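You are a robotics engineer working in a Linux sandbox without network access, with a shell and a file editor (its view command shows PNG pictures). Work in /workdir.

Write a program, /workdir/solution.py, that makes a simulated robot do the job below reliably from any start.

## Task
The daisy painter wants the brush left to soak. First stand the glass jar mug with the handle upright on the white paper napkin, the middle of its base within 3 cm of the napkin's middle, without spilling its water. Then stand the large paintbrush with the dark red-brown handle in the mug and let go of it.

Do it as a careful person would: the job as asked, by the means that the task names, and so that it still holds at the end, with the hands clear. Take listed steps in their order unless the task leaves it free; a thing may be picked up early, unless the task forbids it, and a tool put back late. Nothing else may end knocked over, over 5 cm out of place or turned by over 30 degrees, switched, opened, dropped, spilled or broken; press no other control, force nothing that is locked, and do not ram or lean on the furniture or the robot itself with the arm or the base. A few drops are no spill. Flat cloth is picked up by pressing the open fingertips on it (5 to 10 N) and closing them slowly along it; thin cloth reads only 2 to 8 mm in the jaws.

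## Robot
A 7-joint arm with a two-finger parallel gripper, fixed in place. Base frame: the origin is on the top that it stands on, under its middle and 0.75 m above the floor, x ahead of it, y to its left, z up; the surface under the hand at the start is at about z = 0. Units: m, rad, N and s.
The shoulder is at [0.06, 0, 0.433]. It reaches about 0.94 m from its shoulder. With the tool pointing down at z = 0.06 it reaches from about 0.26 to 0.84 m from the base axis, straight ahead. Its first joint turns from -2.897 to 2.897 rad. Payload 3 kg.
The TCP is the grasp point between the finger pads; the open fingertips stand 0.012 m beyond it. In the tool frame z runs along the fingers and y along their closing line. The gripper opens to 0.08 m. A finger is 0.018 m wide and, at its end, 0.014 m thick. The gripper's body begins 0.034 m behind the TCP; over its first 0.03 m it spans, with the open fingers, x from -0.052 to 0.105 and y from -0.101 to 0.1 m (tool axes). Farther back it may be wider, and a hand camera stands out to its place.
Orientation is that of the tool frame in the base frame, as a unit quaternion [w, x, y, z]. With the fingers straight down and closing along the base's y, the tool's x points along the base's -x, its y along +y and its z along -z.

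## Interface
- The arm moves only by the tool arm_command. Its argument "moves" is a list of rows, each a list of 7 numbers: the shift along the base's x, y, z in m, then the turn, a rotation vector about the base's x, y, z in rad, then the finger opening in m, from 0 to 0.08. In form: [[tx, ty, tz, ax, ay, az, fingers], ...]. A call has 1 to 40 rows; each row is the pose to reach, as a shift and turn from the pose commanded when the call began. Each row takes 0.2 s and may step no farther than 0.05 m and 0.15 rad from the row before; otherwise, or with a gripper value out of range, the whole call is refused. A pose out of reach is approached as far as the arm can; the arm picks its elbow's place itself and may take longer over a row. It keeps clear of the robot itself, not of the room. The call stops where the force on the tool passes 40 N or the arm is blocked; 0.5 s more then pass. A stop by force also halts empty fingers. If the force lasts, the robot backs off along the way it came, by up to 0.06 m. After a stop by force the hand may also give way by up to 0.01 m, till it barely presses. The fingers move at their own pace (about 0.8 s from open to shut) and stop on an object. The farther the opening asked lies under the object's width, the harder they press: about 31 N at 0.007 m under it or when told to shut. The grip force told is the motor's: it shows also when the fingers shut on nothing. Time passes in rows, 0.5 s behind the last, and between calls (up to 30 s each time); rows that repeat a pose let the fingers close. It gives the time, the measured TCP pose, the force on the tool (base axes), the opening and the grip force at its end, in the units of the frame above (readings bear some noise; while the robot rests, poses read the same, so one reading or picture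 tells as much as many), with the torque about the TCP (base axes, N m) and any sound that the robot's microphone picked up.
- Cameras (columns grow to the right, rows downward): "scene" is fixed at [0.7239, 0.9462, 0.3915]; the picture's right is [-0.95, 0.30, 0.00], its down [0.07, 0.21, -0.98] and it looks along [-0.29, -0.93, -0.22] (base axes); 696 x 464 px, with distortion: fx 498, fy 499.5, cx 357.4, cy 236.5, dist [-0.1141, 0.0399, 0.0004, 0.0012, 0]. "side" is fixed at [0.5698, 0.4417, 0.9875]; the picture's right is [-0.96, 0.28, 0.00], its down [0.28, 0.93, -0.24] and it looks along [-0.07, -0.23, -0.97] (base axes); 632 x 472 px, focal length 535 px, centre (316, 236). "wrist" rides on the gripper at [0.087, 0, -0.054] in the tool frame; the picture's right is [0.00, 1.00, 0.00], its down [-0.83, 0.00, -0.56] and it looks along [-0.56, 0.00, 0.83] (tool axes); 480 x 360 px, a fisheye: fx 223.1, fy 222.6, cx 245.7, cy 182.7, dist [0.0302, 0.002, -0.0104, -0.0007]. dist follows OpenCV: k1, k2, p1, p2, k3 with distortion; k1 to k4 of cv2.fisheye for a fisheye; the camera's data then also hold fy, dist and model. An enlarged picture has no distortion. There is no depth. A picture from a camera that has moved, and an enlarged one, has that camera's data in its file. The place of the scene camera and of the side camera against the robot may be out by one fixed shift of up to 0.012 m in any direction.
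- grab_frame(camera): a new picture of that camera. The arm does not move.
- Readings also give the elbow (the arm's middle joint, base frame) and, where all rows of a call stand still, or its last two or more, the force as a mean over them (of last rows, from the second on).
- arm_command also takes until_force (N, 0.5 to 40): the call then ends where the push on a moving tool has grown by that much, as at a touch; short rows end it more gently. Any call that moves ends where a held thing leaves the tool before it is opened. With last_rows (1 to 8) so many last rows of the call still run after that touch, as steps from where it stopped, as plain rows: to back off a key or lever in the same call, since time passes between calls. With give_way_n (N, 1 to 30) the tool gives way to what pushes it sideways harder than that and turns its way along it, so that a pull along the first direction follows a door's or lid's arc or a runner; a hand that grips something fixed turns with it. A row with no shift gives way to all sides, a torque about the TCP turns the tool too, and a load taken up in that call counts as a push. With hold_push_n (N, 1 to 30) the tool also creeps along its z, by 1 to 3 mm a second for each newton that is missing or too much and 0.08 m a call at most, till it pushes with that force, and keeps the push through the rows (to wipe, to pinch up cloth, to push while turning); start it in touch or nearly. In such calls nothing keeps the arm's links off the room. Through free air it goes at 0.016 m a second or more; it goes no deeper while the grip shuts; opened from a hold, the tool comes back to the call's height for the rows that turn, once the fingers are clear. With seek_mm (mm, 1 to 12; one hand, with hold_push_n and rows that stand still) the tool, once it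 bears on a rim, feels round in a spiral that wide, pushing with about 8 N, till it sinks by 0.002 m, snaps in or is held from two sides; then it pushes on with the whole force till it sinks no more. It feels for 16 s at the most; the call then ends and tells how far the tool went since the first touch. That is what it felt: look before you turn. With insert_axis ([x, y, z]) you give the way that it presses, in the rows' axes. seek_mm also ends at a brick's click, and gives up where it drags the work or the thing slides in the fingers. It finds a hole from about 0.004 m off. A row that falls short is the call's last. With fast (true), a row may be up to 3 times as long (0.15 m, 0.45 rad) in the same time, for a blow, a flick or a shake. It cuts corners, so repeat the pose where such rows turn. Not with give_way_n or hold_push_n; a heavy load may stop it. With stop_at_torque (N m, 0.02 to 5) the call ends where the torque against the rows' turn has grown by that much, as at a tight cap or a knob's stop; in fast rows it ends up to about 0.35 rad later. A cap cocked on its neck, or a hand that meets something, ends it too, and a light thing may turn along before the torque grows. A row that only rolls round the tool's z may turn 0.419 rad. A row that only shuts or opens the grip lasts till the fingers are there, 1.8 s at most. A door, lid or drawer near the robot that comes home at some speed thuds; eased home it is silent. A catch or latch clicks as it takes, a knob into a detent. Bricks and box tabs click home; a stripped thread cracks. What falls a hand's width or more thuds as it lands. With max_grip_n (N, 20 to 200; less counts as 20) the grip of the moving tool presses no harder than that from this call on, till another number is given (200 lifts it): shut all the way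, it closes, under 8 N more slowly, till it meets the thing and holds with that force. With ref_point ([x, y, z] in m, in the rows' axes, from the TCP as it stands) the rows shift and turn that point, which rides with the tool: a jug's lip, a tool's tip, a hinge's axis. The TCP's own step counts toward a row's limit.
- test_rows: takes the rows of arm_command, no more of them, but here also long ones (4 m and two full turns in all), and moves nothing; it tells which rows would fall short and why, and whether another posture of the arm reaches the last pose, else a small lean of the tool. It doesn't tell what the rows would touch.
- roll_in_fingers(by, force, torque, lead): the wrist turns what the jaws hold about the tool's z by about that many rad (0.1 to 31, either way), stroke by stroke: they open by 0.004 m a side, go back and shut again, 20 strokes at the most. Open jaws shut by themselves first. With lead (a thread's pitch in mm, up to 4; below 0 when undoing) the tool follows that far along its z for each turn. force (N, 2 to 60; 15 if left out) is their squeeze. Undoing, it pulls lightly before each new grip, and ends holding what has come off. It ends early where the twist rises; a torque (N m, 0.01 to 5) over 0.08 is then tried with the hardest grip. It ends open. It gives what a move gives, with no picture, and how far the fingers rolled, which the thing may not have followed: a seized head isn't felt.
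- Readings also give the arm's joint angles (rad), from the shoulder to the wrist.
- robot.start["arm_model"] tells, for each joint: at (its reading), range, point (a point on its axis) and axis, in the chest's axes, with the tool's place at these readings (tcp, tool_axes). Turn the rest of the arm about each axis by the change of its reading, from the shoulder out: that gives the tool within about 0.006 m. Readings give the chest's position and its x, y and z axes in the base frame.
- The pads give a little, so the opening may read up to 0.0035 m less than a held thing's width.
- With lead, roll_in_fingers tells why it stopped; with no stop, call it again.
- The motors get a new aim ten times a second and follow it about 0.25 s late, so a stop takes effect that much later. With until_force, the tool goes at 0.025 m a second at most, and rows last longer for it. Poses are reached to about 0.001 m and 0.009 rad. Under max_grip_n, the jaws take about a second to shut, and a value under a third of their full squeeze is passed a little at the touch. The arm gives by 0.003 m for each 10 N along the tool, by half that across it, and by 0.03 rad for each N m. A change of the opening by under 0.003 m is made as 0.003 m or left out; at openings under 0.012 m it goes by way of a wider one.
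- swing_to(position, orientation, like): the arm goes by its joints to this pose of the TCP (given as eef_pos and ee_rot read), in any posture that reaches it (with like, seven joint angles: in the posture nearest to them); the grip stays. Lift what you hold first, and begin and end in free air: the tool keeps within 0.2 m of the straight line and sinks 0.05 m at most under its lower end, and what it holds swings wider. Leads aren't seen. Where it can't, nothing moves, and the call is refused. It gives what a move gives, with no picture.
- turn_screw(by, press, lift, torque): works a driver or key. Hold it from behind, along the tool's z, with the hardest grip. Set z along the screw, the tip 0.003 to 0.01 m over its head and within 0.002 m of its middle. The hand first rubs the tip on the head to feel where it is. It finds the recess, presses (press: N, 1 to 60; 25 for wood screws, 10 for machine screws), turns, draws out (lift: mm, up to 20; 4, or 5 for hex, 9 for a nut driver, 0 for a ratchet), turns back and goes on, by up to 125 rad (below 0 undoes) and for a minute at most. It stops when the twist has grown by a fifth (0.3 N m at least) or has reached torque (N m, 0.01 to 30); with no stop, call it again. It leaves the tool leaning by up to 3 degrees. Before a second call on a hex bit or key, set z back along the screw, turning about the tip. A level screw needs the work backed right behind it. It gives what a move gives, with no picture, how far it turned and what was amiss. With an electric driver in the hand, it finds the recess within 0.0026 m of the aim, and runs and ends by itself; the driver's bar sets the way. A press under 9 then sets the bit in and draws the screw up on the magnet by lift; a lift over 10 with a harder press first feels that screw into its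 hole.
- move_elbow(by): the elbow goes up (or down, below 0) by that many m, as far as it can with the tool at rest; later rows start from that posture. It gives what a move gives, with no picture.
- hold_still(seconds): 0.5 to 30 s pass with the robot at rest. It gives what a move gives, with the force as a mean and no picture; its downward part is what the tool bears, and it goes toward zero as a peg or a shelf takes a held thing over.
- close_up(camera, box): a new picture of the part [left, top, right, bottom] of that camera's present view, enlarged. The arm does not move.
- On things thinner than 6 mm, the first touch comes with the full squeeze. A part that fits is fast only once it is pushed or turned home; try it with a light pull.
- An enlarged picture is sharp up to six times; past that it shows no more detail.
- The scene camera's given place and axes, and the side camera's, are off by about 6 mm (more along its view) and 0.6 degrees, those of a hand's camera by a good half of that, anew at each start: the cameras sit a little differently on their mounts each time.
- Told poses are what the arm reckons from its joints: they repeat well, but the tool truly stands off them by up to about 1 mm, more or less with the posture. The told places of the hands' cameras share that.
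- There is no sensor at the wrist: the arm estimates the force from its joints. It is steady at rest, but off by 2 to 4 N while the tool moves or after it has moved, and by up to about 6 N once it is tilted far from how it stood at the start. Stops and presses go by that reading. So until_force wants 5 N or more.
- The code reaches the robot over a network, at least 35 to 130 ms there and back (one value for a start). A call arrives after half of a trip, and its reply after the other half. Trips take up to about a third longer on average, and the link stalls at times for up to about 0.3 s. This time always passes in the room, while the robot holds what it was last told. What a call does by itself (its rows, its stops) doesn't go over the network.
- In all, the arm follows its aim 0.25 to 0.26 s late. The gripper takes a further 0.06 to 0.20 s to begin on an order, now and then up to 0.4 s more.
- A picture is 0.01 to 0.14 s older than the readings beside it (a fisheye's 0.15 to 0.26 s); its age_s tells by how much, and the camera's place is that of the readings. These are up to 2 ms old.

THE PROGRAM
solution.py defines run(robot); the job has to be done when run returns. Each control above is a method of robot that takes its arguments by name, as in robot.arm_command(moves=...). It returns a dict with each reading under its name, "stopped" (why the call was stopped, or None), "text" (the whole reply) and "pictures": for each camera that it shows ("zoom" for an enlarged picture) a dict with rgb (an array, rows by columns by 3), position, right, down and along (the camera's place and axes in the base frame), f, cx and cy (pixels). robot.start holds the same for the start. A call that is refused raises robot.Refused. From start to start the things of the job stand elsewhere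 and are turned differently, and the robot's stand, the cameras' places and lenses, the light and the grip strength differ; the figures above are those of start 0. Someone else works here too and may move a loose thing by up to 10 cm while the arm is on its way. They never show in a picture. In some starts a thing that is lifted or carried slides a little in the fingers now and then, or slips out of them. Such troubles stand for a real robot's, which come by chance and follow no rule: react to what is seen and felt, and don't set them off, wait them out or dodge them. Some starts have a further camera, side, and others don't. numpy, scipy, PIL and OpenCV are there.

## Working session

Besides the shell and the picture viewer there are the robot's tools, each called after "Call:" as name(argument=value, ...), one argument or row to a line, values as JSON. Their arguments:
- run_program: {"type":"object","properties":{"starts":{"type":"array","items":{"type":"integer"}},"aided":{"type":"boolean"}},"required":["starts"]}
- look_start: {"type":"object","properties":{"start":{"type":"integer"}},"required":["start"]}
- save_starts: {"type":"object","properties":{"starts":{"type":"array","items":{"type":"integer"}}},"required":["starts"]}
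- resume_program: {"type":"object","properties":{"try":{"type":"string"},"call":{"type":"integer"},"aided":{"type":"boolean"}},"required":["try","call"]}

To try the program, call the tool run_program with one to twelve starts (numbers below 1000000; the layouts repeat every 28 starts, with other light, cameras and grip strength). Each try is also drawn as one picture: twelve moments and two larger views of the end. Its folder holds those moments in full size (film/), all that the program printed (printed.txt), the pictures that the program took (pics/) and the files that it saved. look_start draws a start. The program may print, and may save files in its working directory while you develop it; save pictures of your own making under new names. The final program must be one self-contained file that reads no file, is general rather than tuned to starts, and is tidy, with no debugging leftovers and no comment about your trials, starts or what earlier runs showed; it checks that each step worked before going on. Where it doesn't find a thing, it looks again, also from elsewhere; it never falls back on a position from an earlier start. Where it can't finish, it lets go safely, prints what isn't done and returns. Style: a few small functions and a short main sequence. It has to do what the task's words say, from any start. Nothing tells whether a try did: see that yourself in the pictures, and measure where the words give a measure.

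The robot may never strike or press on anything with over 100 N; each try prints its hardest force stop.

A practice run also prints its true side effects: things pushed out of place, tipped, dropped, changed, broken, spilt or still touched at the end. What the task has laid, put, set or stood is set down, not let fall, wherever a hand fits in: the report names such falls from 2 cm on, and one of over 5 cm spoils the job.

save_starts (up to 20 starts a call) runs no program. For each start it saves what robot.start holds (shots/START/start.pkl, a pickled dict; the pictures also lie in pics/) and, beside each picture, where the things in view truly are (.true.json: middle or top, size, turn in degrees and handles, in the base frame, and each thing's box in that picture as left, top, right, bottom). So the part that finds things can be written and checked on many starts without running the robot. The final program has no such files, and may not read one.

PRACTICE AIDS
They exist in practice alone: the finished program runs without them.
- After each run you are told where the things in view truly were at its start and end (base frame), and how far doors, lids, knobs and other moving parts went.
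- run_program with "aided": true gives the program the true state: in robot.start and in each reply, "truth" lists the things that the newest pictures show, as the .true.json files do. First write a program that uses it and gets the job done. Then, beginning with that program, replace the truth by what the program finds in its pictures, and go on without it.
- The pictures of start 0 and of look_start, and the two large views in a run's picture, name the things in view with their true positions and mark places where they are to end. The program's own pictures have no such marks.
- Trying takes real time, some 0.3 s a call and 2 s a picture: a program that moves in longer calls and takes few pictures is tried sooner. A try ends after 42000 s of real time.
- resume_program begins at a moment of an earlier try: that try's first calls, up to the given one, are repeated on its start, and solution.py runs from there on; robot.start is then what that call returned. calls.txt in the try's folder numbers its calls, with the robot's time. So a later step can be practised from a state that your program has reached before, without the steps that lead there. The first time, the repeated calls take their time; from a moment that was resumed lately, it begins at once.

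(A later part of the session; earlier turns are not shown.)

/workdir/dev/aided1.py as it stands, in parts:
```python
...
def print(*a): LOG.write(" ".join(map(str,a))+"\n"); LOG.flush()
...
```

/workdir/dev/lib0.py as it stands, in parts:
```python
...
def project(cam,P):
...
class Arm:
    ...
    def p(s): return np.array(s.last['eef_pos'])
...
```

View /workdir/dev/m1.png

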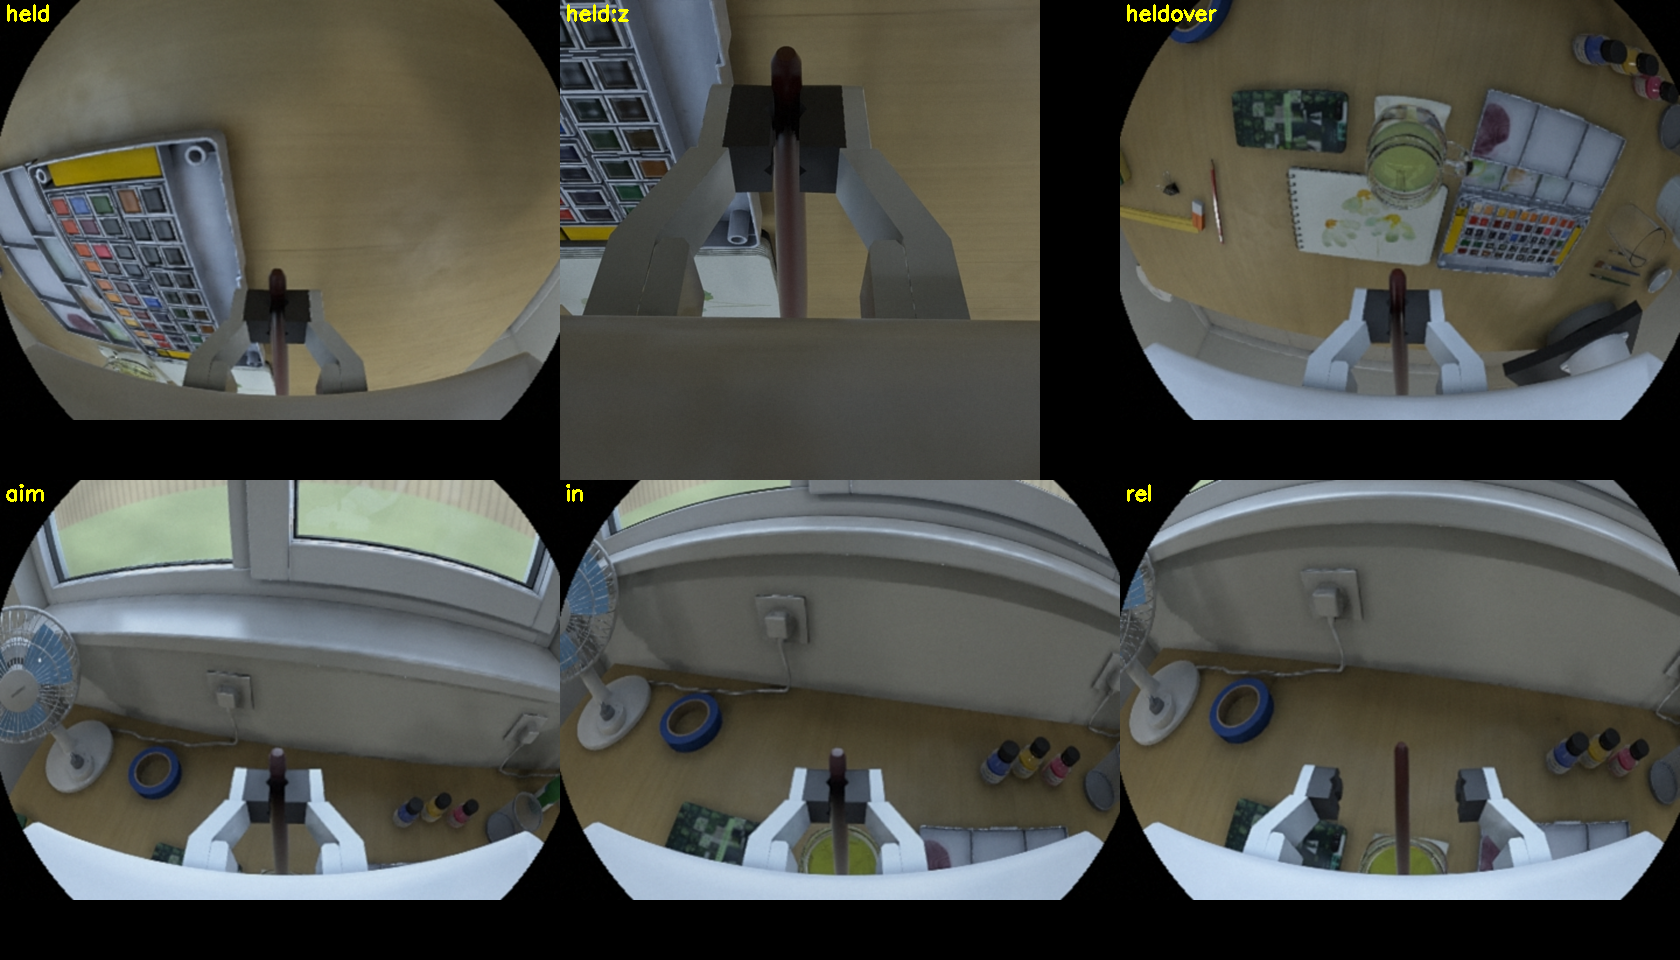

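```bash
cd /workdir && sed -n 4,18p runs/009_start4/trace.txt | sed 's/ q \[.*\] / /' | cut -c1-220; grep "glass jar" runs/009_start4/trace.txt | tail -2; grep -n "" runs/008_start4/trace.txt | sed -n 5,8p | cut -c1-150; cat runs/009_start4/calls.txt | sed -n 10,26p | tr '\n' ';'
```

```text
mv [0.606 0.041 0.111] -> [0.605, 0.0412, 0.111] F [0.8, 1.4, 0.2] w 0.0799 0.0  
grip 0.0 -> [0.6051, 0.0407, 0.111] F [0.9, 0.1, 0.1] w 0.0614 35.6 
mv [0.606 0.041 0.15 ] -> [0.6057, 0.0411, 0.1497] F [2.2, 0.5, -0.2] w 0.0305 0.0 stopped in row 6: the held thing left the tool; the commanded pose is now the measured one 
mv [0.487 0.296 0.15 ] -> [0.4877, 0.2964, 0.1503] F [0.4, 0.3, 0.2] w 0.0 27.5  
mv [0.437 0.405 0.15 ] -> [0.4365, 0.4048, 0.1498] F [1.7, -0.1, -0.1] w 0.0 27.0  
mv [0.437 0.405 0.104] -> [0.4371, 0.405, 0.1038] F [1.0, -0.9, 1.3] w 0.0 27.1  
grip 0.08 -> [0.4371, 0.4049, 0.1037] F [1.0, -0.8, 1.2] w 0.0797 0.2 
mv [0.437 0.405 0.2  ] -> [0.4373, 0.4052, 0.2009] F [0.3, -0.3, -1.1] w 0.0797 0.0  
mv [0.481 0.446 0.24 ] -> [0.4808, 0.4455, 0.2387] F [2.4, -0.6, 0.1] w 0.0797 0.0  
mv [0.596 0.186 0.22 ] -> [0.5962, 0.1861, 0.2209] F [0.5, 0.8, 1.3] w 0.0797 0.1  
grip 0.018 -> [0.5962, 0.1862, 0.2208] F [0.5, 0.7, 1.2] w 0.0182 0.0 
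mv [0.693 0.183 0.08 ] -> [0.6932, 0.1828, 0.0796] F [0.3, 0.3, 0.8] w 0.0182 0.1  
mv [0.693 0.183 0.035] -> [0.6931, 0.1825, 0.0348] F [-0.1, 0.3, 0.1] w 0.0182 0.0  
mv [0.693 0.177 0.033] -> [0.6942, 0.1772, 0.0333] F [1.4, 0.8, -1.8] w 0.0182 0.1  
mv [0.693 0.177 0.014] -> [0.6931, 0.177, 0.0134] F [0.8, 2.4, 1.0] w 0.0182 0.1  
   CHANGED brushlow2 glass jar mug [0.622, 0.041, 0.059] [0.608, 0.04, 0.059] 9.0 0 tool [-0.026  0.12  -0.016]
5:grip 0.0 -> [0.6062, 0.0406, 0.1113] F [-0.2, 2.1, 0.9] w 0.0614 35.0 
6:mv [0.606 0.041 0.15 ] -> [0.6049, 0.0415, 0.1499] F [1.7, 0.9, -5.2] w 0.0614 35.6 q [-0.0, 0.5, 0.07, 2.22, -0.09, 0.43, 0.07]  
7:   CHANGED lifted glass jar mug [0.622, 0.041, 0.059] [0.622, 0.042, 0.098] 0.0 1 tool [-0.017 -0.001  0.052]
8:mv [0.487 0.296 0.15 ] -> [0.4873, 0.2959, 0.1501] F [0.8, -0.5, -6.4] w 0.0614 34.3 q [0.47, 0.45, 0.12, 2.31, -0.13, 0.38, 0.62]  
10 9.9 s grab_frame;11 10.0 s close_up;12 13.2 s arm_command;13 13.2 s grab_frame;14 14.6 s arm_command;15 16.1 s arm_command;16 16.2 s grab_frame;17 20.2 s arm_command;18 20.2 s grab_frame;19 22.6 s arm_command;20 22.7 s grab_frame;21 25.5 s arm_command;22 27.3 s arm_command;23 28.9 s arm_command;24 29.0 s grab_frame;25 29.0 s close_up;26 31.6 s arm_command;
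```

```bash
cd /workdir && cat > dev/data.py <<'E'
import pickle,json,glob,numpy as np
def heading(a): return np.array([np.cos(a),np.sin(a),0.0])
def truth(things):
    T={t['name']:t for t in things or []}; o={}
    if 'glass jar mug' in T:
        t=T['glass jar mug']; o['mug']=np.array(t['centre'])-0.0165*heading(np.radians(t['yaw']))-[0,0,0.059]
    if 'paper napkin' in T: o['napkin']=np.array(T['paper napkin']['centre'])*[1,1,0]
    if 'large round paintbrush' in T:
        t=T['large round paintbrush']; o['brush']=np.array(t['centre']); o['bdir']=heading(np.radians(t['yaw'])); o['btilt']=t['tilt']
    return o
def starts():
    for s in sorted(int(p.split('/')[1]) for p in glob.glob('shots/*/start.pkl')):
        d=pickle.load(open(f'shots/{s}/start.pkl','rb')); th=[]
        for f in glob.glob(f'shots/{s}/pics/*.true.json'): th+=json.load(open(f))['things']
        yield s,d,truth(th)
E
cat > dev/col.py <<'E'
import sys; sys.path.insert(0,'dev')
from data import *
from lib0 import project
import cv2
def samp(cam,P):
    uv=project(cam,P); H,W=cam['rgb'].shape[:2]
    ok=(uv[:,0]>2)&(uv[:,0]<W-3)&(uv[:,1]>2)&(uv[:,1]<H-3)
    if ok.mean()<0.9: return None
    uv=uv[ok].round().astype(int); return cam['rgb'][uv[:,1],uv[:,0]].astype(float)
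def feat(c):
    l=np.log(c+4); return np.stack([l[...,0]-l[...,1],l[...,1]-l[...,2],l[...,1]],-1)
def wood(cam):
    f=feat(cv2.blur(cam['rgb'],(3,3)).astype(float)).reshape(-1,3)
    m=(f[:,0]>0.05)&(f[:,0]<0.4)&(f[:,1]>0.28)&(f[:,1]<0.9)&(f[:,2]>3.5)
    return np.median(f[m],0),m.mean()
R={}
g=np.stack(np.meshgrid(np.linspace(-1,1,7),np.linspace(-1,1,7),[0]),-1).reshape(-1,3)
for s,d,T in starts():
    for n,cam in d['pictures'].items():
        w,fr=wood(cam); R.setdefault((n,'wood'),[]).append([*w,fr])
        for k,P in (('mug',T['mug']+g*0.012+[0,0,0.055]),('nap',T['napkin']+g*0.025+[0,0,0.005])):
            c=samp(cam,P)
            if c is not None: R.setdefault((n,k),[]).append(np.median(feat(c),0)-w)
        b=T['bdir']; nn=np.array([-b[1],b[0],0]); best=None
        for o in np.arange(-0.02,0.02,0.001):
            c=samp(cam,T['brush']+np.linspace(-0.07,0.03,30)[:,None]*b+o*nn)
            if c is not None:
                f=np.median(feat(c),0)-w
                if best is None or f[0]-f[2]*0.2>best[0]-best[2]*0.2: best=f
        if best is not None: R.setdefault((n,'brush'),[]).append(best)
for k,v in sorted(R.items(),key=lambda x:x[0][::-1]):
    v=np.array(v); print(k,len(v),' | '.join(' '.join('%.2f'%x for x in np.percentile(v[:,i],[0,10,50,90,100])) for i in range(v.shape[1])))
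E
python3 dev/col.py
```

```text
('scene', 'brush') 40 -0.19 -0.01 0.25 0.33 0.43 | -0.42 -0.33 -0.17 0.01 0.12 | -1.74 -1.55 -1.09 -0.30 0.06
('side', 'brush') 40 0.15 0.20 0.28 0.41 0.50 | -0.35 -0.24 -0.13 -0.04 0.04 | -1.47 -1.41 -1.13 -0.89 -0.85
('wrist', 'brush') 39 -0.13 0.09 0.15 0.22 0.31 | -0.35 -0.29 -0.22 -0.12 -0.06 | -1.38 -1.21 -0.86 -0.67 -0.37
('scene', 'mug') 40 -0.11 -0.10 -0.06 -0.04 -0.02 | -0.09 -0.07 0.12 0.17 0.21 | -0.14 -0.10 0.00 0.18 0.30
('side', 'mug') 40 -0.12 -0.10 -0.09 -0.08 -0.07 | -0.11 -0.05 0.09 0.12 0.13 | -0.32 -0.27 -0.22 -0.16 -0.09
('wrist', 'mug') 40 -0.13 -0.12 -0.10 -0.08 -0.08 | -0.21 -0.08 -0.03 0.09 0.12 | -0.36 -0.29 -0.16 0.05 0.37
('scene', 'nap') 40 -0.16 -0.16 -0.15 -0.14 -0.14 | -0.29 -0.27 -0.25 -0.23 -0.22 | 0.28 0.36 0.53 0.60 0.77
('side', 'nap') 40 -0.17 -0.16 -0.15 -0.15 -0.14 | -0.27 -0.26 -0.25 -0.23 -0.22 | 0.41 0.43 0.49 0.55 0.65
('wrist', 'nap') 39 -0.17 -0.16 -0.15 -0.14 -0.09 | -0.32 -0.27 -0.25 -0.23 -0.23 | -1.07 0.30 0.43 0.57 0.63
('scene', 'wood') 40 0.06 0.09 0.13 0.17 0.20 | 0.30 0.31 0.35 0.37 0.42 | 4.47 4.57 4.66 4.87 4.96 | 0.01 0.09 0.15 0.20 0.29
('side', 'wood') 40 0.07 0.09 0.12 0.16 0.23 | 0.30 0.31 0.34 0.38 0.41 | 4.49 4.56 4.71 4.79 4.93 | 0.14 0.27 0.38 0.46 0.58
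('wrist', 'wood') 40 0.06 0.09 0.13 0.17 0.28 | 0.29 0.31 0.34 0.38 0.42 | 4.49 4.56 4.74 4.87 4.88 | 0.07 0.17 0.26 0.34 0.39
```

```bash
cd /workdir && cat > dev/per.py <<'E'
import sys; sys.path.insert(0,'dev')
from data import *
import cv2
from scipy import ndimage
UP=np.array([0,0,1.0])
def project(cam, points):
    x, y, z = np.moveaxis((points - cam["position"]) @ np.c_[cam["right"], cam["down"], cam["along"]], -1, 0)
    r = np.hypot(x, y) + 1e-9
    angle = np.arctan2(r, z)
    k = cam.get("dist", np.zeros(5))
    if cam.get("model") == "fisheye":
        radius = angle * np.polyval([k[3], k[2], k[1], k[0], 1], angle ** 2)
    else:
        radius = np.tan(np.minimum(angle, 1.4))
        radius = radius * np.polyval([k[4], k[1], k[0], 1], radius ** 2)
    pixel = np.stack([cam["f"] * radius * x / r + cam["cx"], cam.get("fy", cam["f"]) * radius * y / r + cam["cy"]], -1)
    return np.where((angle < 1.1)[..., None], pixel, -1e4)
def tones(rgb):
    l=np.log(rgb.astype(np.float32)+4)
    return np.stack([l[...,0]-l[...,1],l[...,1]-l[...,2],l[...,1]],-1)
def wood_tone(rgb):
    t=tones(cv2.blur(rgb,(5,5)))[::3,::3].reshape(-1,3)
    t=t[(t[:,0]>0.02)&(t[:,0]<0.4)&(t[:,1]>0.22)&(t[:,2]>3.5)]
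    c=np.median(t,0)
    for _ in range(5):
        c=np.median(t[np.abs((t-c)/[0.04,0.08,0.6]).max(1)<1],0)
    return c
def grid(c,half,res,ax=np.array([1.,0,0]),ay=np.array([0,1.,0])):
    s=np.arange(-half,half+res/2,res)
    return c+s[:,None,None]*ax+s[None,:,None]*ay
def sample(cam,img,P):
    uv=project(cam,P).astype(np.float32)
    return cv2.remap(img,uv[...,0],uv[...,1],cv2.INTER_LINEAR,borderValue=(np.nan,)*3)
E
cat > dev/v1.py <<'E'
from per import *
rows=[];W=[]
for s,d,T in starts():
    for n,cam in d['pictures'].items(): W.append(wood_tone(cam['rgb']))
    if s not in (0,3,8,9): continue
    row=[]
    for n in ('wrist','scene'):
        cam=d['pictures'][n]
        t=tones(cv2.GaussianBlur(cam['rgb'],(0,0),0.8))-wood_tone(cam['rgb'])
        P=grid(np.array([0.4,0.25,0.04]),0.55,0.003)
        m=np.nan_to_num(sample(cam,t,P))
        row.append(np.nan_to_num(sample(cam,cam['rgb'].astype(np.float32),P))[:,:,::-1].astype(np.uint8))
        w=np.exp(-0.5*((m[...,0]+0.11)/0.03)**2-0.5*((m[...,1]-0.07)/0.1)**2)
        p=np.exp(-0.5*((m[...,0]+0.15)/0.04)**2-0.5*((m[...,1]+0.23)/0.06)**2)*(m[...,2]>0.15)
        b=np.clip((m[...,0]-0.4*m[...,1]-0.08)/0.15,0,1)*(m[...,2]<-0.3)
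        row.append((np.stack([p,w,b],-1)*255).astype(np.uint8))
    rows.append(np.hstack(row))
cv2.imwrite('dev/m.png',np.vstack(rows))
print(np.percentile(W,[0,10,50,90,100],axis=0))
E
PYTHONPATH=dev python3 dev/v1.py
```

```text
Traceback (most recent call last):
  File "/workdir/dev/v1.py", line 1, in <module>
    from per import *
  File "/workdir/dev/per.py", line 3, in <module>
    import cv2
ModuleNotFoundError: No module named 'cv2'
```

View /workdir/dev/m.png

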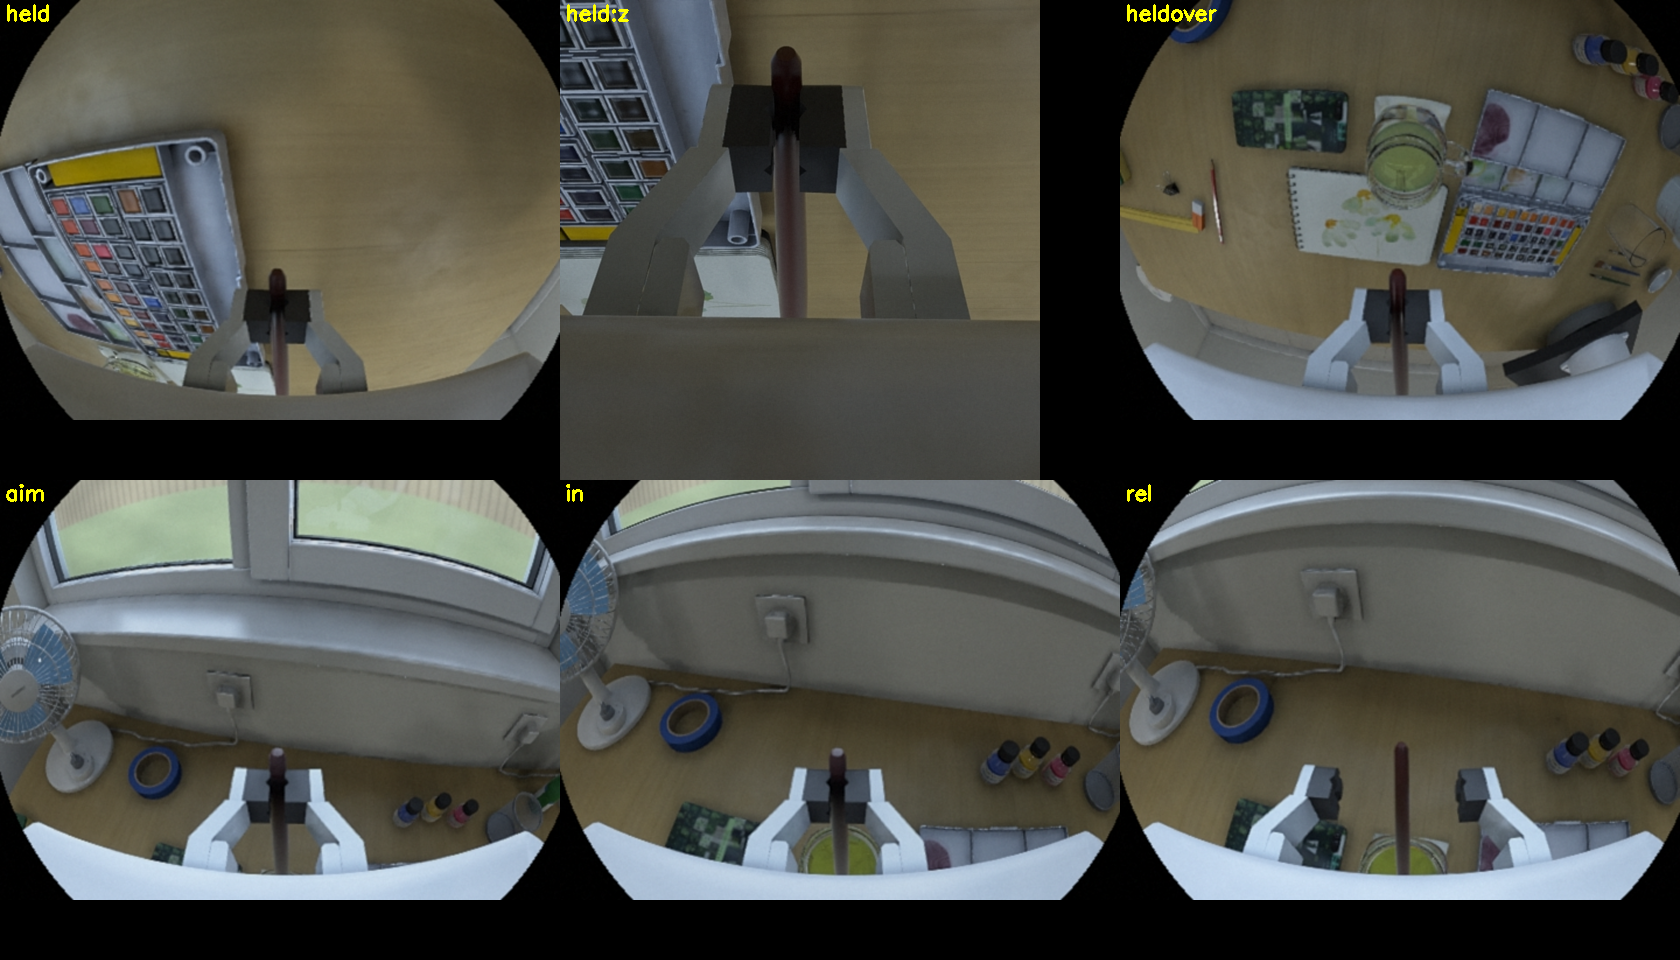

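```bash
cd /workdir && python3 dev/v1.py
```

```text
[[0.04567003 0.2480731  4.45434713]
 [0.08498025 0.29599419 4.59511995]
 [0.12565732 0.33581018 4.72738791]
 [0.16711521 0.37775702 4.86753464]
 [0.28312635 0.43363619 4.96284485]]
```

View /workdir/dev/m.png

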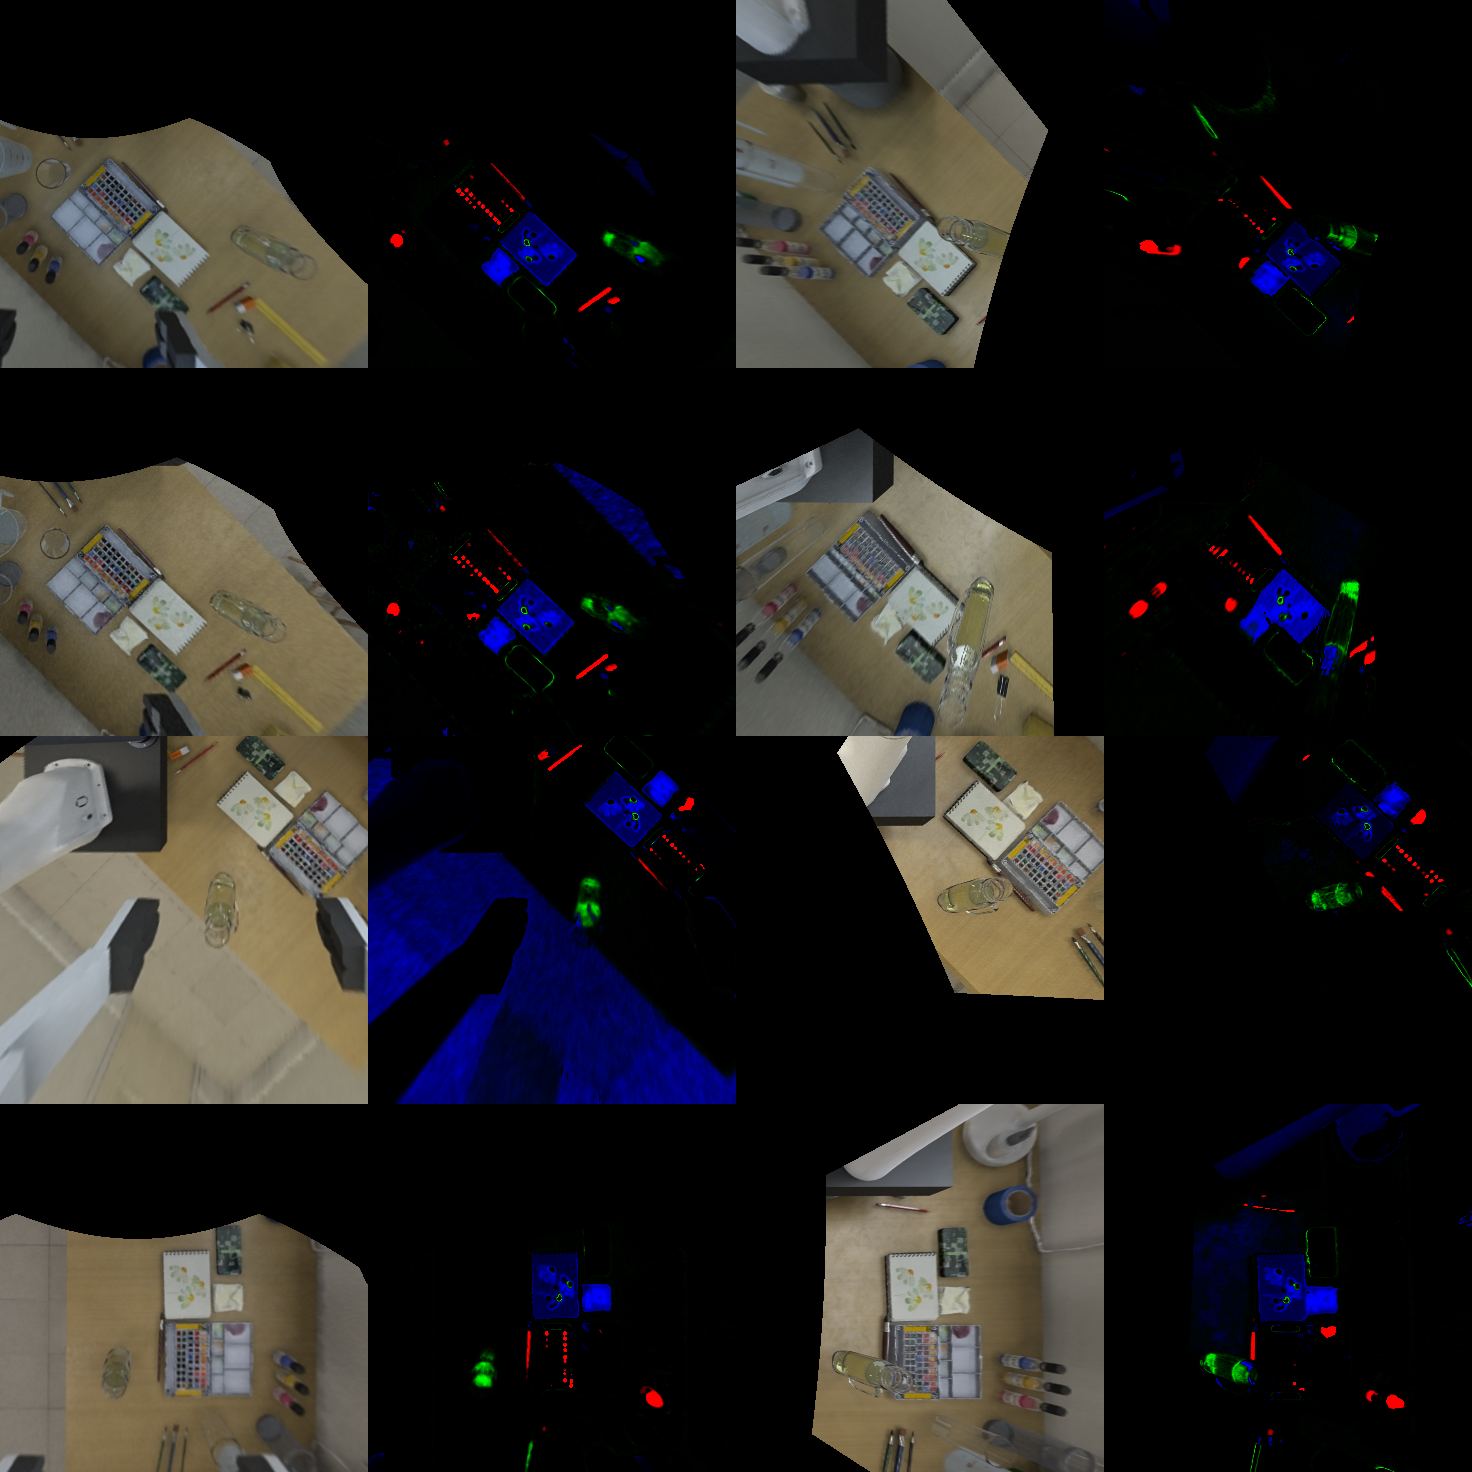

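```bash
cd /workdir && cat > dev/v2.py <<'E'
from per import *
from scipy.spatial.transform import Rotation
S={s:(d,T) for s,d,T in starts()}
def rgbs(cam,P): return np.nan_to_num(sample(cam,cam['rgb'].astype(np.float32),P))[:,:,::-1].astype(np.uint8).copy()
# sill: rectify on planes y=const for type B scenes
rows=[]
for y in (0.60,0.63,0.66):
    row=[]
    for s in (2,4,6,9):
        cam=S[s][0]['pictures']['scene']
        P=np.array([0.1,y,0.36])+np.arange(0,0.2,0.0015)[:,None,None]*-UP+np.arange(0,0.4,0.0015)[None,:,None]*np.array([1,0,0])
        im=rgbs(cam,P)
        for k in range(0,134,20): cv2.line(im,(0,k),(267,k),(0,255,255),1) if k%40==0 else None
        row.append(im)
    rows.append(np.hstack(row))
A=np.vstack(rows)
# fingers
L=[pickle.load(open(p,'rb')) for p in sorted(glob.glob('runs/008_*/log.pkl'))]
row=[]
for l in L:
    r=l[0]; R=r['rot']
    P=r['pos']+0.009*R[:,0]+np.arange(0.02,-0.03,-0.0004)[:,None,None]*R[:,2]+np.arange(-0.07,0.07,0.0004)[None,:,None]*R[:,1]
    im=rgbs(r['zoom'],P); cv2.line(im,(0,20),(350,20),(0,255,255),1)
    for x in (75,275): cv2.line(im,(x,0),(x,125),(0,255,255),1)
    row.append(im)
B=np.vstack([np.hstack(row[:3]),np.hstack(row[3:6])])
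l=pickle.load(open('runs/008_start11/log.pkl','rb')); r=[x for x in l if x['tag']=='brush'][0]; T=truth(r['truth']); d=T['bdir']; n=np.cross(UP,d)
P=T['brush']+np.arange(-0.02,0.02,0.00025)[:,None,None]*n+np.arange(-0.1325,0.1325,0.00025)[None,:,None]*d
C=rgbs(r['zoom'],P)
for x in range(80,1060,40): cv2.line(C,(x,0),(x,20 if (x-80)%200==0 else 8),(0,255,255),1)
W=max(x.shape[1] for x in (A,B,C))
cv2.imwrite('dev/m.png',np.vstack([np.pad(x,((0,4),(0,W-x.shape[1]),(0,0))) for x in (A,B,C)]))
E
python3 dev/v2.py
```

```text
(no output)
```

View /workdir/dev/m.png

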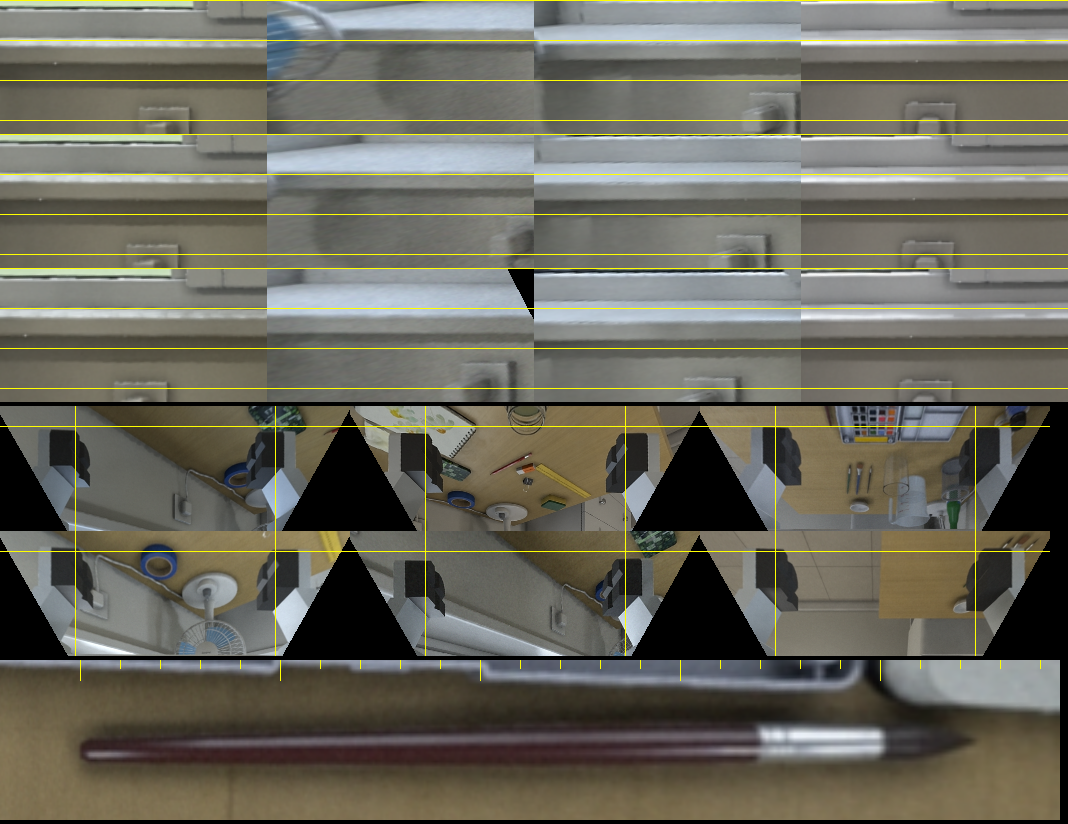

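```bash
cd /workdir && ls && ls dev runs && cat solution.py
```

```text
dev
pics
runs
shots
solution.py
start0
dev:
aided1.py
col.py
data.py
geo.py
lib0.py
lib1.py
m.png
m1.png
m2.png
m3.png
mont.py
per.py
show.py
v1.py
v2.py

runs:
003_start2
004_start1
005_start0
006_start2
007_start1
007_start2
008_start0
008_start1
008_start11
008_start18
008_start3
008_start4
008_start5
008_start8
009_start3
009_start4
import numpy as np, cv2, pickle
LOG=open("trace.txt","w") if __name__!="lib1" else None
def print(*a): LOG.write(" ".join(map(str,a))+"\n"); LOG.flush()
from scipy.spatial.transform import Rotation

UP=np.array([0,0,1.0])
def heading(a): return np.array([np.cos(a),np.sin(a),0.0])
def azimuth(p): return np.arctan2(p[1],p[0])
def wrap(a): return (a+np.pi)%(2*np.pi)-np.pi
def tool_rotation(yaw,pitch=0.0):
    return Rotation.from_euler('ZXY',[yaw,np.pi,pitch])
def project(cam,P):
    P=np.asarray(P,float)-cam['position']
    x,y,z=P@cam['right'],P@cam['down'],P@cam['along']
    m=cam.get('model')
    if m=='fisheye':
        r=np.hypot(x,y)+1e-12; t=np.arctan2(r,z); k=cam['dist']
        td=t*(1+k[0]*t**2+k[1]*t**4+k[2]*t**6+k[3]*t**8); a,b=x*td/r,y*td/r
    else:
        a,b=x/z,y/z
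        if m=='radial':
            k1,k2,p1,p2,k3=cam['dist']; r2=a*a+b*b; g=1+k1*r2+k2*r2*r2+k3*r2**3
            a,b=a*g+2*p1*a*b+p2*(r2+2*a*a), b*g+p1*(r2+2*b*b)+2*p2*a*b
    return np.stack([cam['f']*a+cam['cx'],cam.get('fy',cam['f'])*b+cam['cy']],-1)
class Arm:
    def __init__(s,robot):
        s.robot=robot; s.state=robot.start; s.opening=0.08; s.log=[]
    @property
    def pos(s): return np.array(s.state['eef_pos'])
    @property
    def rot(s): return Rotation.from_quat(np.roll(s.state['ee_rot'],-1))
    @property
    def yaw(s): return azimuth(np.cross(s.rot.apply([0,1,0]),-UP))
    @property
    def pitch(s):
        m=s.rot.as_matrix(); return np.arctan2(m[2,0],-m[2,2])
    def move(s,pos=None,yaw=None,pitch=0.0,speed=0.2,**options):
        start=s.pos; pos=start if pos is None else np.array(pos,float); yaw=s.yaw if yaw is None else yaw
        def chart(p,yaw,pitch):
            return np.array([np.hypot(p[0],p[1]),azimuth(p),p[2],wrap(yaw-azimuth(p)-np.pi-0.79),pitch])
        a,b=chart(start,s.yaw,s.pitch),chart(pos,yaw,pitch)
        d=b-a
        length=np.linalg.norm([d[0],d[1]*max(a[0],b[0]),d[2]]); turn=np.hypot(d[1]+d[3],d[4])
        n=int(np.ceil(max(length/speed/0.2,turn/(0.45*speed),1)))+1
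        t=np.arange(1,n+1)/n; t=t-np.sin(2*np.pi*t)/(2*np.pi)*0.2 if speed>=0.2 else t-np.sin(2*np.pi*t)/(2*np.pi)*0.8
        path=[(c[0]*heading(c[1])+c[2]*UP,tool_rotation(c[3]+c[1]+np.pi+0.79,c[4])) for c in a+t[:,None]*d]
        for i in range(0,n,39):
            p0,r0=s.pos,s.rot
            rows=[[*(p-p0),*(r*r0.inv()).as_rotvec(),s.opening] for p,r in path[i:i+39]]
            s.state=s.robot.arm_command(moves=np.array(rows+rows[-1:]).tolist(),**options)
            if s.state['stopped']: break
        st=s.state
        print('mv',np.round(pos,3),'->',st['eef_pos'],'F',st['contact_force'],'w',st['gripper_width'],st['finger_force'],'q',np.round(st['joint angles'],2).tolist(),st['stopped'] or '', [k+str(st[k]) for k in st if 'sound' in k or 'short' in k or 'heard' in k] or '')
        return not s.state['stopped'] and np.linalg.norm(s.pos-pos)<0.005
    def grip(s,w,**options):
        s.opening=w
        s.state=s.robot.arm_command(moves=[[0,0,0,0,0,0,w]]*2,**options)
        st=s.state
        print('grip',w,'->',st['eef_pos'],'F',st['contact_force'],'w',st['gripper_width'],st['finger_force'],st['stopped'] or '')
        return s.state['gripper_width']
    def snap(s,tag,P=None,half=None,camera='wrist'):
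        r=s.robot.grab_frame(camera=camera); cam=r['pictures'][camera]
        rec=dict(tag=tag,cam=cam,truth=r.get('truth'),pos=s.pos,rot=s.rot.as_matrix(),width=s.state['gripper_width'])
        if P is not None:
            u,v=project(cam,P); H,W=cam['rgb'].shape[:2]
            rec['zoom']=s.robot.close_up(camera=camera,box=[int(max(0,u-half)),int(max(0,v-half)),int(min(W,u+half)),int(min(H,v+half))])['pictures']['zoom']
        s.log.append(rec)
        return {t['name']:t for t in r.get('truth') or []}
def mugpos(T):
    t=T['glass jar mug']; p=np.array(t['centre'])-0.0165*heading(np.radians(t['yaw'])); p[2]=0; return p
def job(a):
    T={t['name']:t for t in a.robot.start['truth']}
    def upd(*args,**kw):
        N=a.snap(*args,**kw)
        for k in ('glass jar mug','paper napkin','large round paintbrush'):
            if k in N and k in T and np.linalg.norm(np.array(N[k]['centre'])-T[k]['centre'])>0.003:
                print('   CHANGED',args[0],k,T[k]['centre'],N[k]['centre'],N[k].get('yaw'),N[k].get('tilt'),'tool',a.rot.inv().apply(N[k]['centre']-a.pos).round(3))
        T.update(N)
    a.snap('fingers',a.pos,110)
    nap=np.array(T['paper napkin']['centre'])*[1,1,0]
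    a.move(nap+0.22*UP,azimuth(nap)+np.pi); upd('napkin',nap,70)
    nap=np.array(T['paper napkin']['centre'])*[1,1,0]
    for i in range(3):
        m=mugpos(T); yaw=azimuth(m)+np.pi
        a.move(m+0.06*heading(azimuth(m))+0.24*UP,yaw); upd('mughigh',m+0.118*UP,60)
        a.move(m+0.17*UP,yaw); upd('mug',m+0.118*UP,80)
        if np.linalg.norm(mugpos(T)-m)<0.002: break
    a.move(m+0.111*UP,until_force=8); upd('mugdown')
    a.grip(0.0)
    a.move(m+0.15*UP,speed=0.05); upd('lifted')
    d=(nap-m)/np.linalg.norm(nap-m)
    a.move(nap-0.12*d+0.15*UP,speed=0.1); upd('carry')
    nap=np.array(T['paper napkin']['centre'])*[1,1,0]
    a.move(nap+0.15*UP,speed=0.1); upd('over')
    a.move(nap+0.104*UP,speed=0.05,until_force=8)
    a.grip(0.08)
    a.move(nap+0.2*UP); upd('placed',nap+0.118*UP,80)
    a.move(nap+0.06*heading(azimuth(nap))+0.24*UP,azimuth(nap)+np.pi); upd('placedhigh',nap+0.118*UP,60)
    t=T['large round paintbrush']; c=np.array(t['centre'])*[1,1,0]; d=heading(np.radians(t['yaw'])); yaw=azimuth(-d)
    a.move(c*max(1,0.39/np.linalg.norm(c))+0.22*UP,yaw); upd('brush',c,110)
    a.grip(0.018)
    for i in range(3):
        t=T['large round paintbrush']; c=np.array(t['centre'])*[1,1,0]; d=heading(np.radians(t['yaw'])); yaw=azimuth(-d)
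        g=c-(0.1125-0.015)*d
        lean=0.25 if np.linalg.norm(g)<0.33 else 0.0
        a.move(g*max(1,0.37/np.linalg.norm(g))+0.08*UP,yaw,lean); upd('brushmid',g,90)
        a.move(g+0.035*UP,yaw,lean); upd('brushlow',a.pos+0.02*a.rot.apply([1,0,0]),80)
        if np.linalg.norm(np.array(T['large round paintbrush']['centre'])[:2]-c[:2])<0.002: break
    n=np.cross(UP,d)
    for off in (0.0053,0.0066,0.004,0.008):
        a.move(g+off*n+0.033*UP,yaw,lean)
        a.move(g+off*n+0.0135*UP,yaw,lean,speed=0.05,until_force=7); upd('down',a.pos+0.02*a.rot.apply([1,0,0]),80)
        if a.pos[2]<0.0155: break
    a.grip(0.0)
    a.move(a.pos+0.022*n+0.0005*UP,yaw,lean,speed=0.05); a.grip(0.02)
    a.move(a.pos+0.03*UP,yaw,lean); upd('swung')
    t=T['large round paintbrush']; c=np.array(t['centre'])*[1,1,0]; d=heading(np.radians(t['yaw'])); yaw=azimuth(-d)
    g=c-(0.1125-0.07)*d; lean=0
    a.move(g+0.04*UP,yaw,lean); upd('brushlow2',a.pos+0.02*a.rot.apply([1,0,0]),80)
    a.move(g+0.0128*UP,yaw,lean,speed=0.05,until_force=7)
    a.grip(0.0)
    a.move(a.pos+0.05*UP,yaw,lean,speed=0.05); upd('held',a.pos+0.06*d,90)
    a.move(g*max(1,0.38/np.linalg.norm(g))+0.1*UP,yaw,lean); upd('held1')
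    a.move(a.pos*[1,1,0]+0.25*UP,yaw,lean); upd('held2')
    m=mugpos(T); yaw=azimuth(m)+np.pi+2.36
    a.move(m+0.25*UP,yaw,lean); upd('heldover')
    tip=np.array([0,0,0.0095])+0.155*np.array([-np.cos(lean),0,-np.sin(lean)])
    def tipto(P,pitch,**kw): return a.move(P-tool_rotation(yaw,pitch+lean).apply(tip),yaw,pitch+lean,**kw)
    a.move(m+0.36*UP,yaw,0.6+lean); upd('tilt')
    tipto(m+0.15*UP,1.4); upd('aim',m+0.12*UP,60); a.snap('aim_s',m+0.2*UP,130,'scene')
    tipto(m+0.016*UP-0.018*heading(yaw),1.4,speed=0.08,until_force=8); upd('in')
    tipto(m+0.016*UP-0.02*heading(yaw),1.25,speed=0.08,until_force=8); a.snap('in_s',m+0.12*UP,100,'scene')
    a.grip(0.05); upd('rel')
    a.move(a.pos-0.08*a.rot.apply([0,0,1])+0.03*UP,yaw,1.25+lean); upd('back')
    a.move(a.pos*[1,1,0]+0.34*UP,yaw,0.5); upd('back2')
    a.move(m+0.34*UP,yaw,0); upd('end',m+0.12*UP,70); a.snap('end_s',m+0.12*UP,100,'scene')
def run(robot):
    a=Arm(robot)
    try: job(a)
    finally: pickle.dump(a.log,open('log.pkl','wb'))
```

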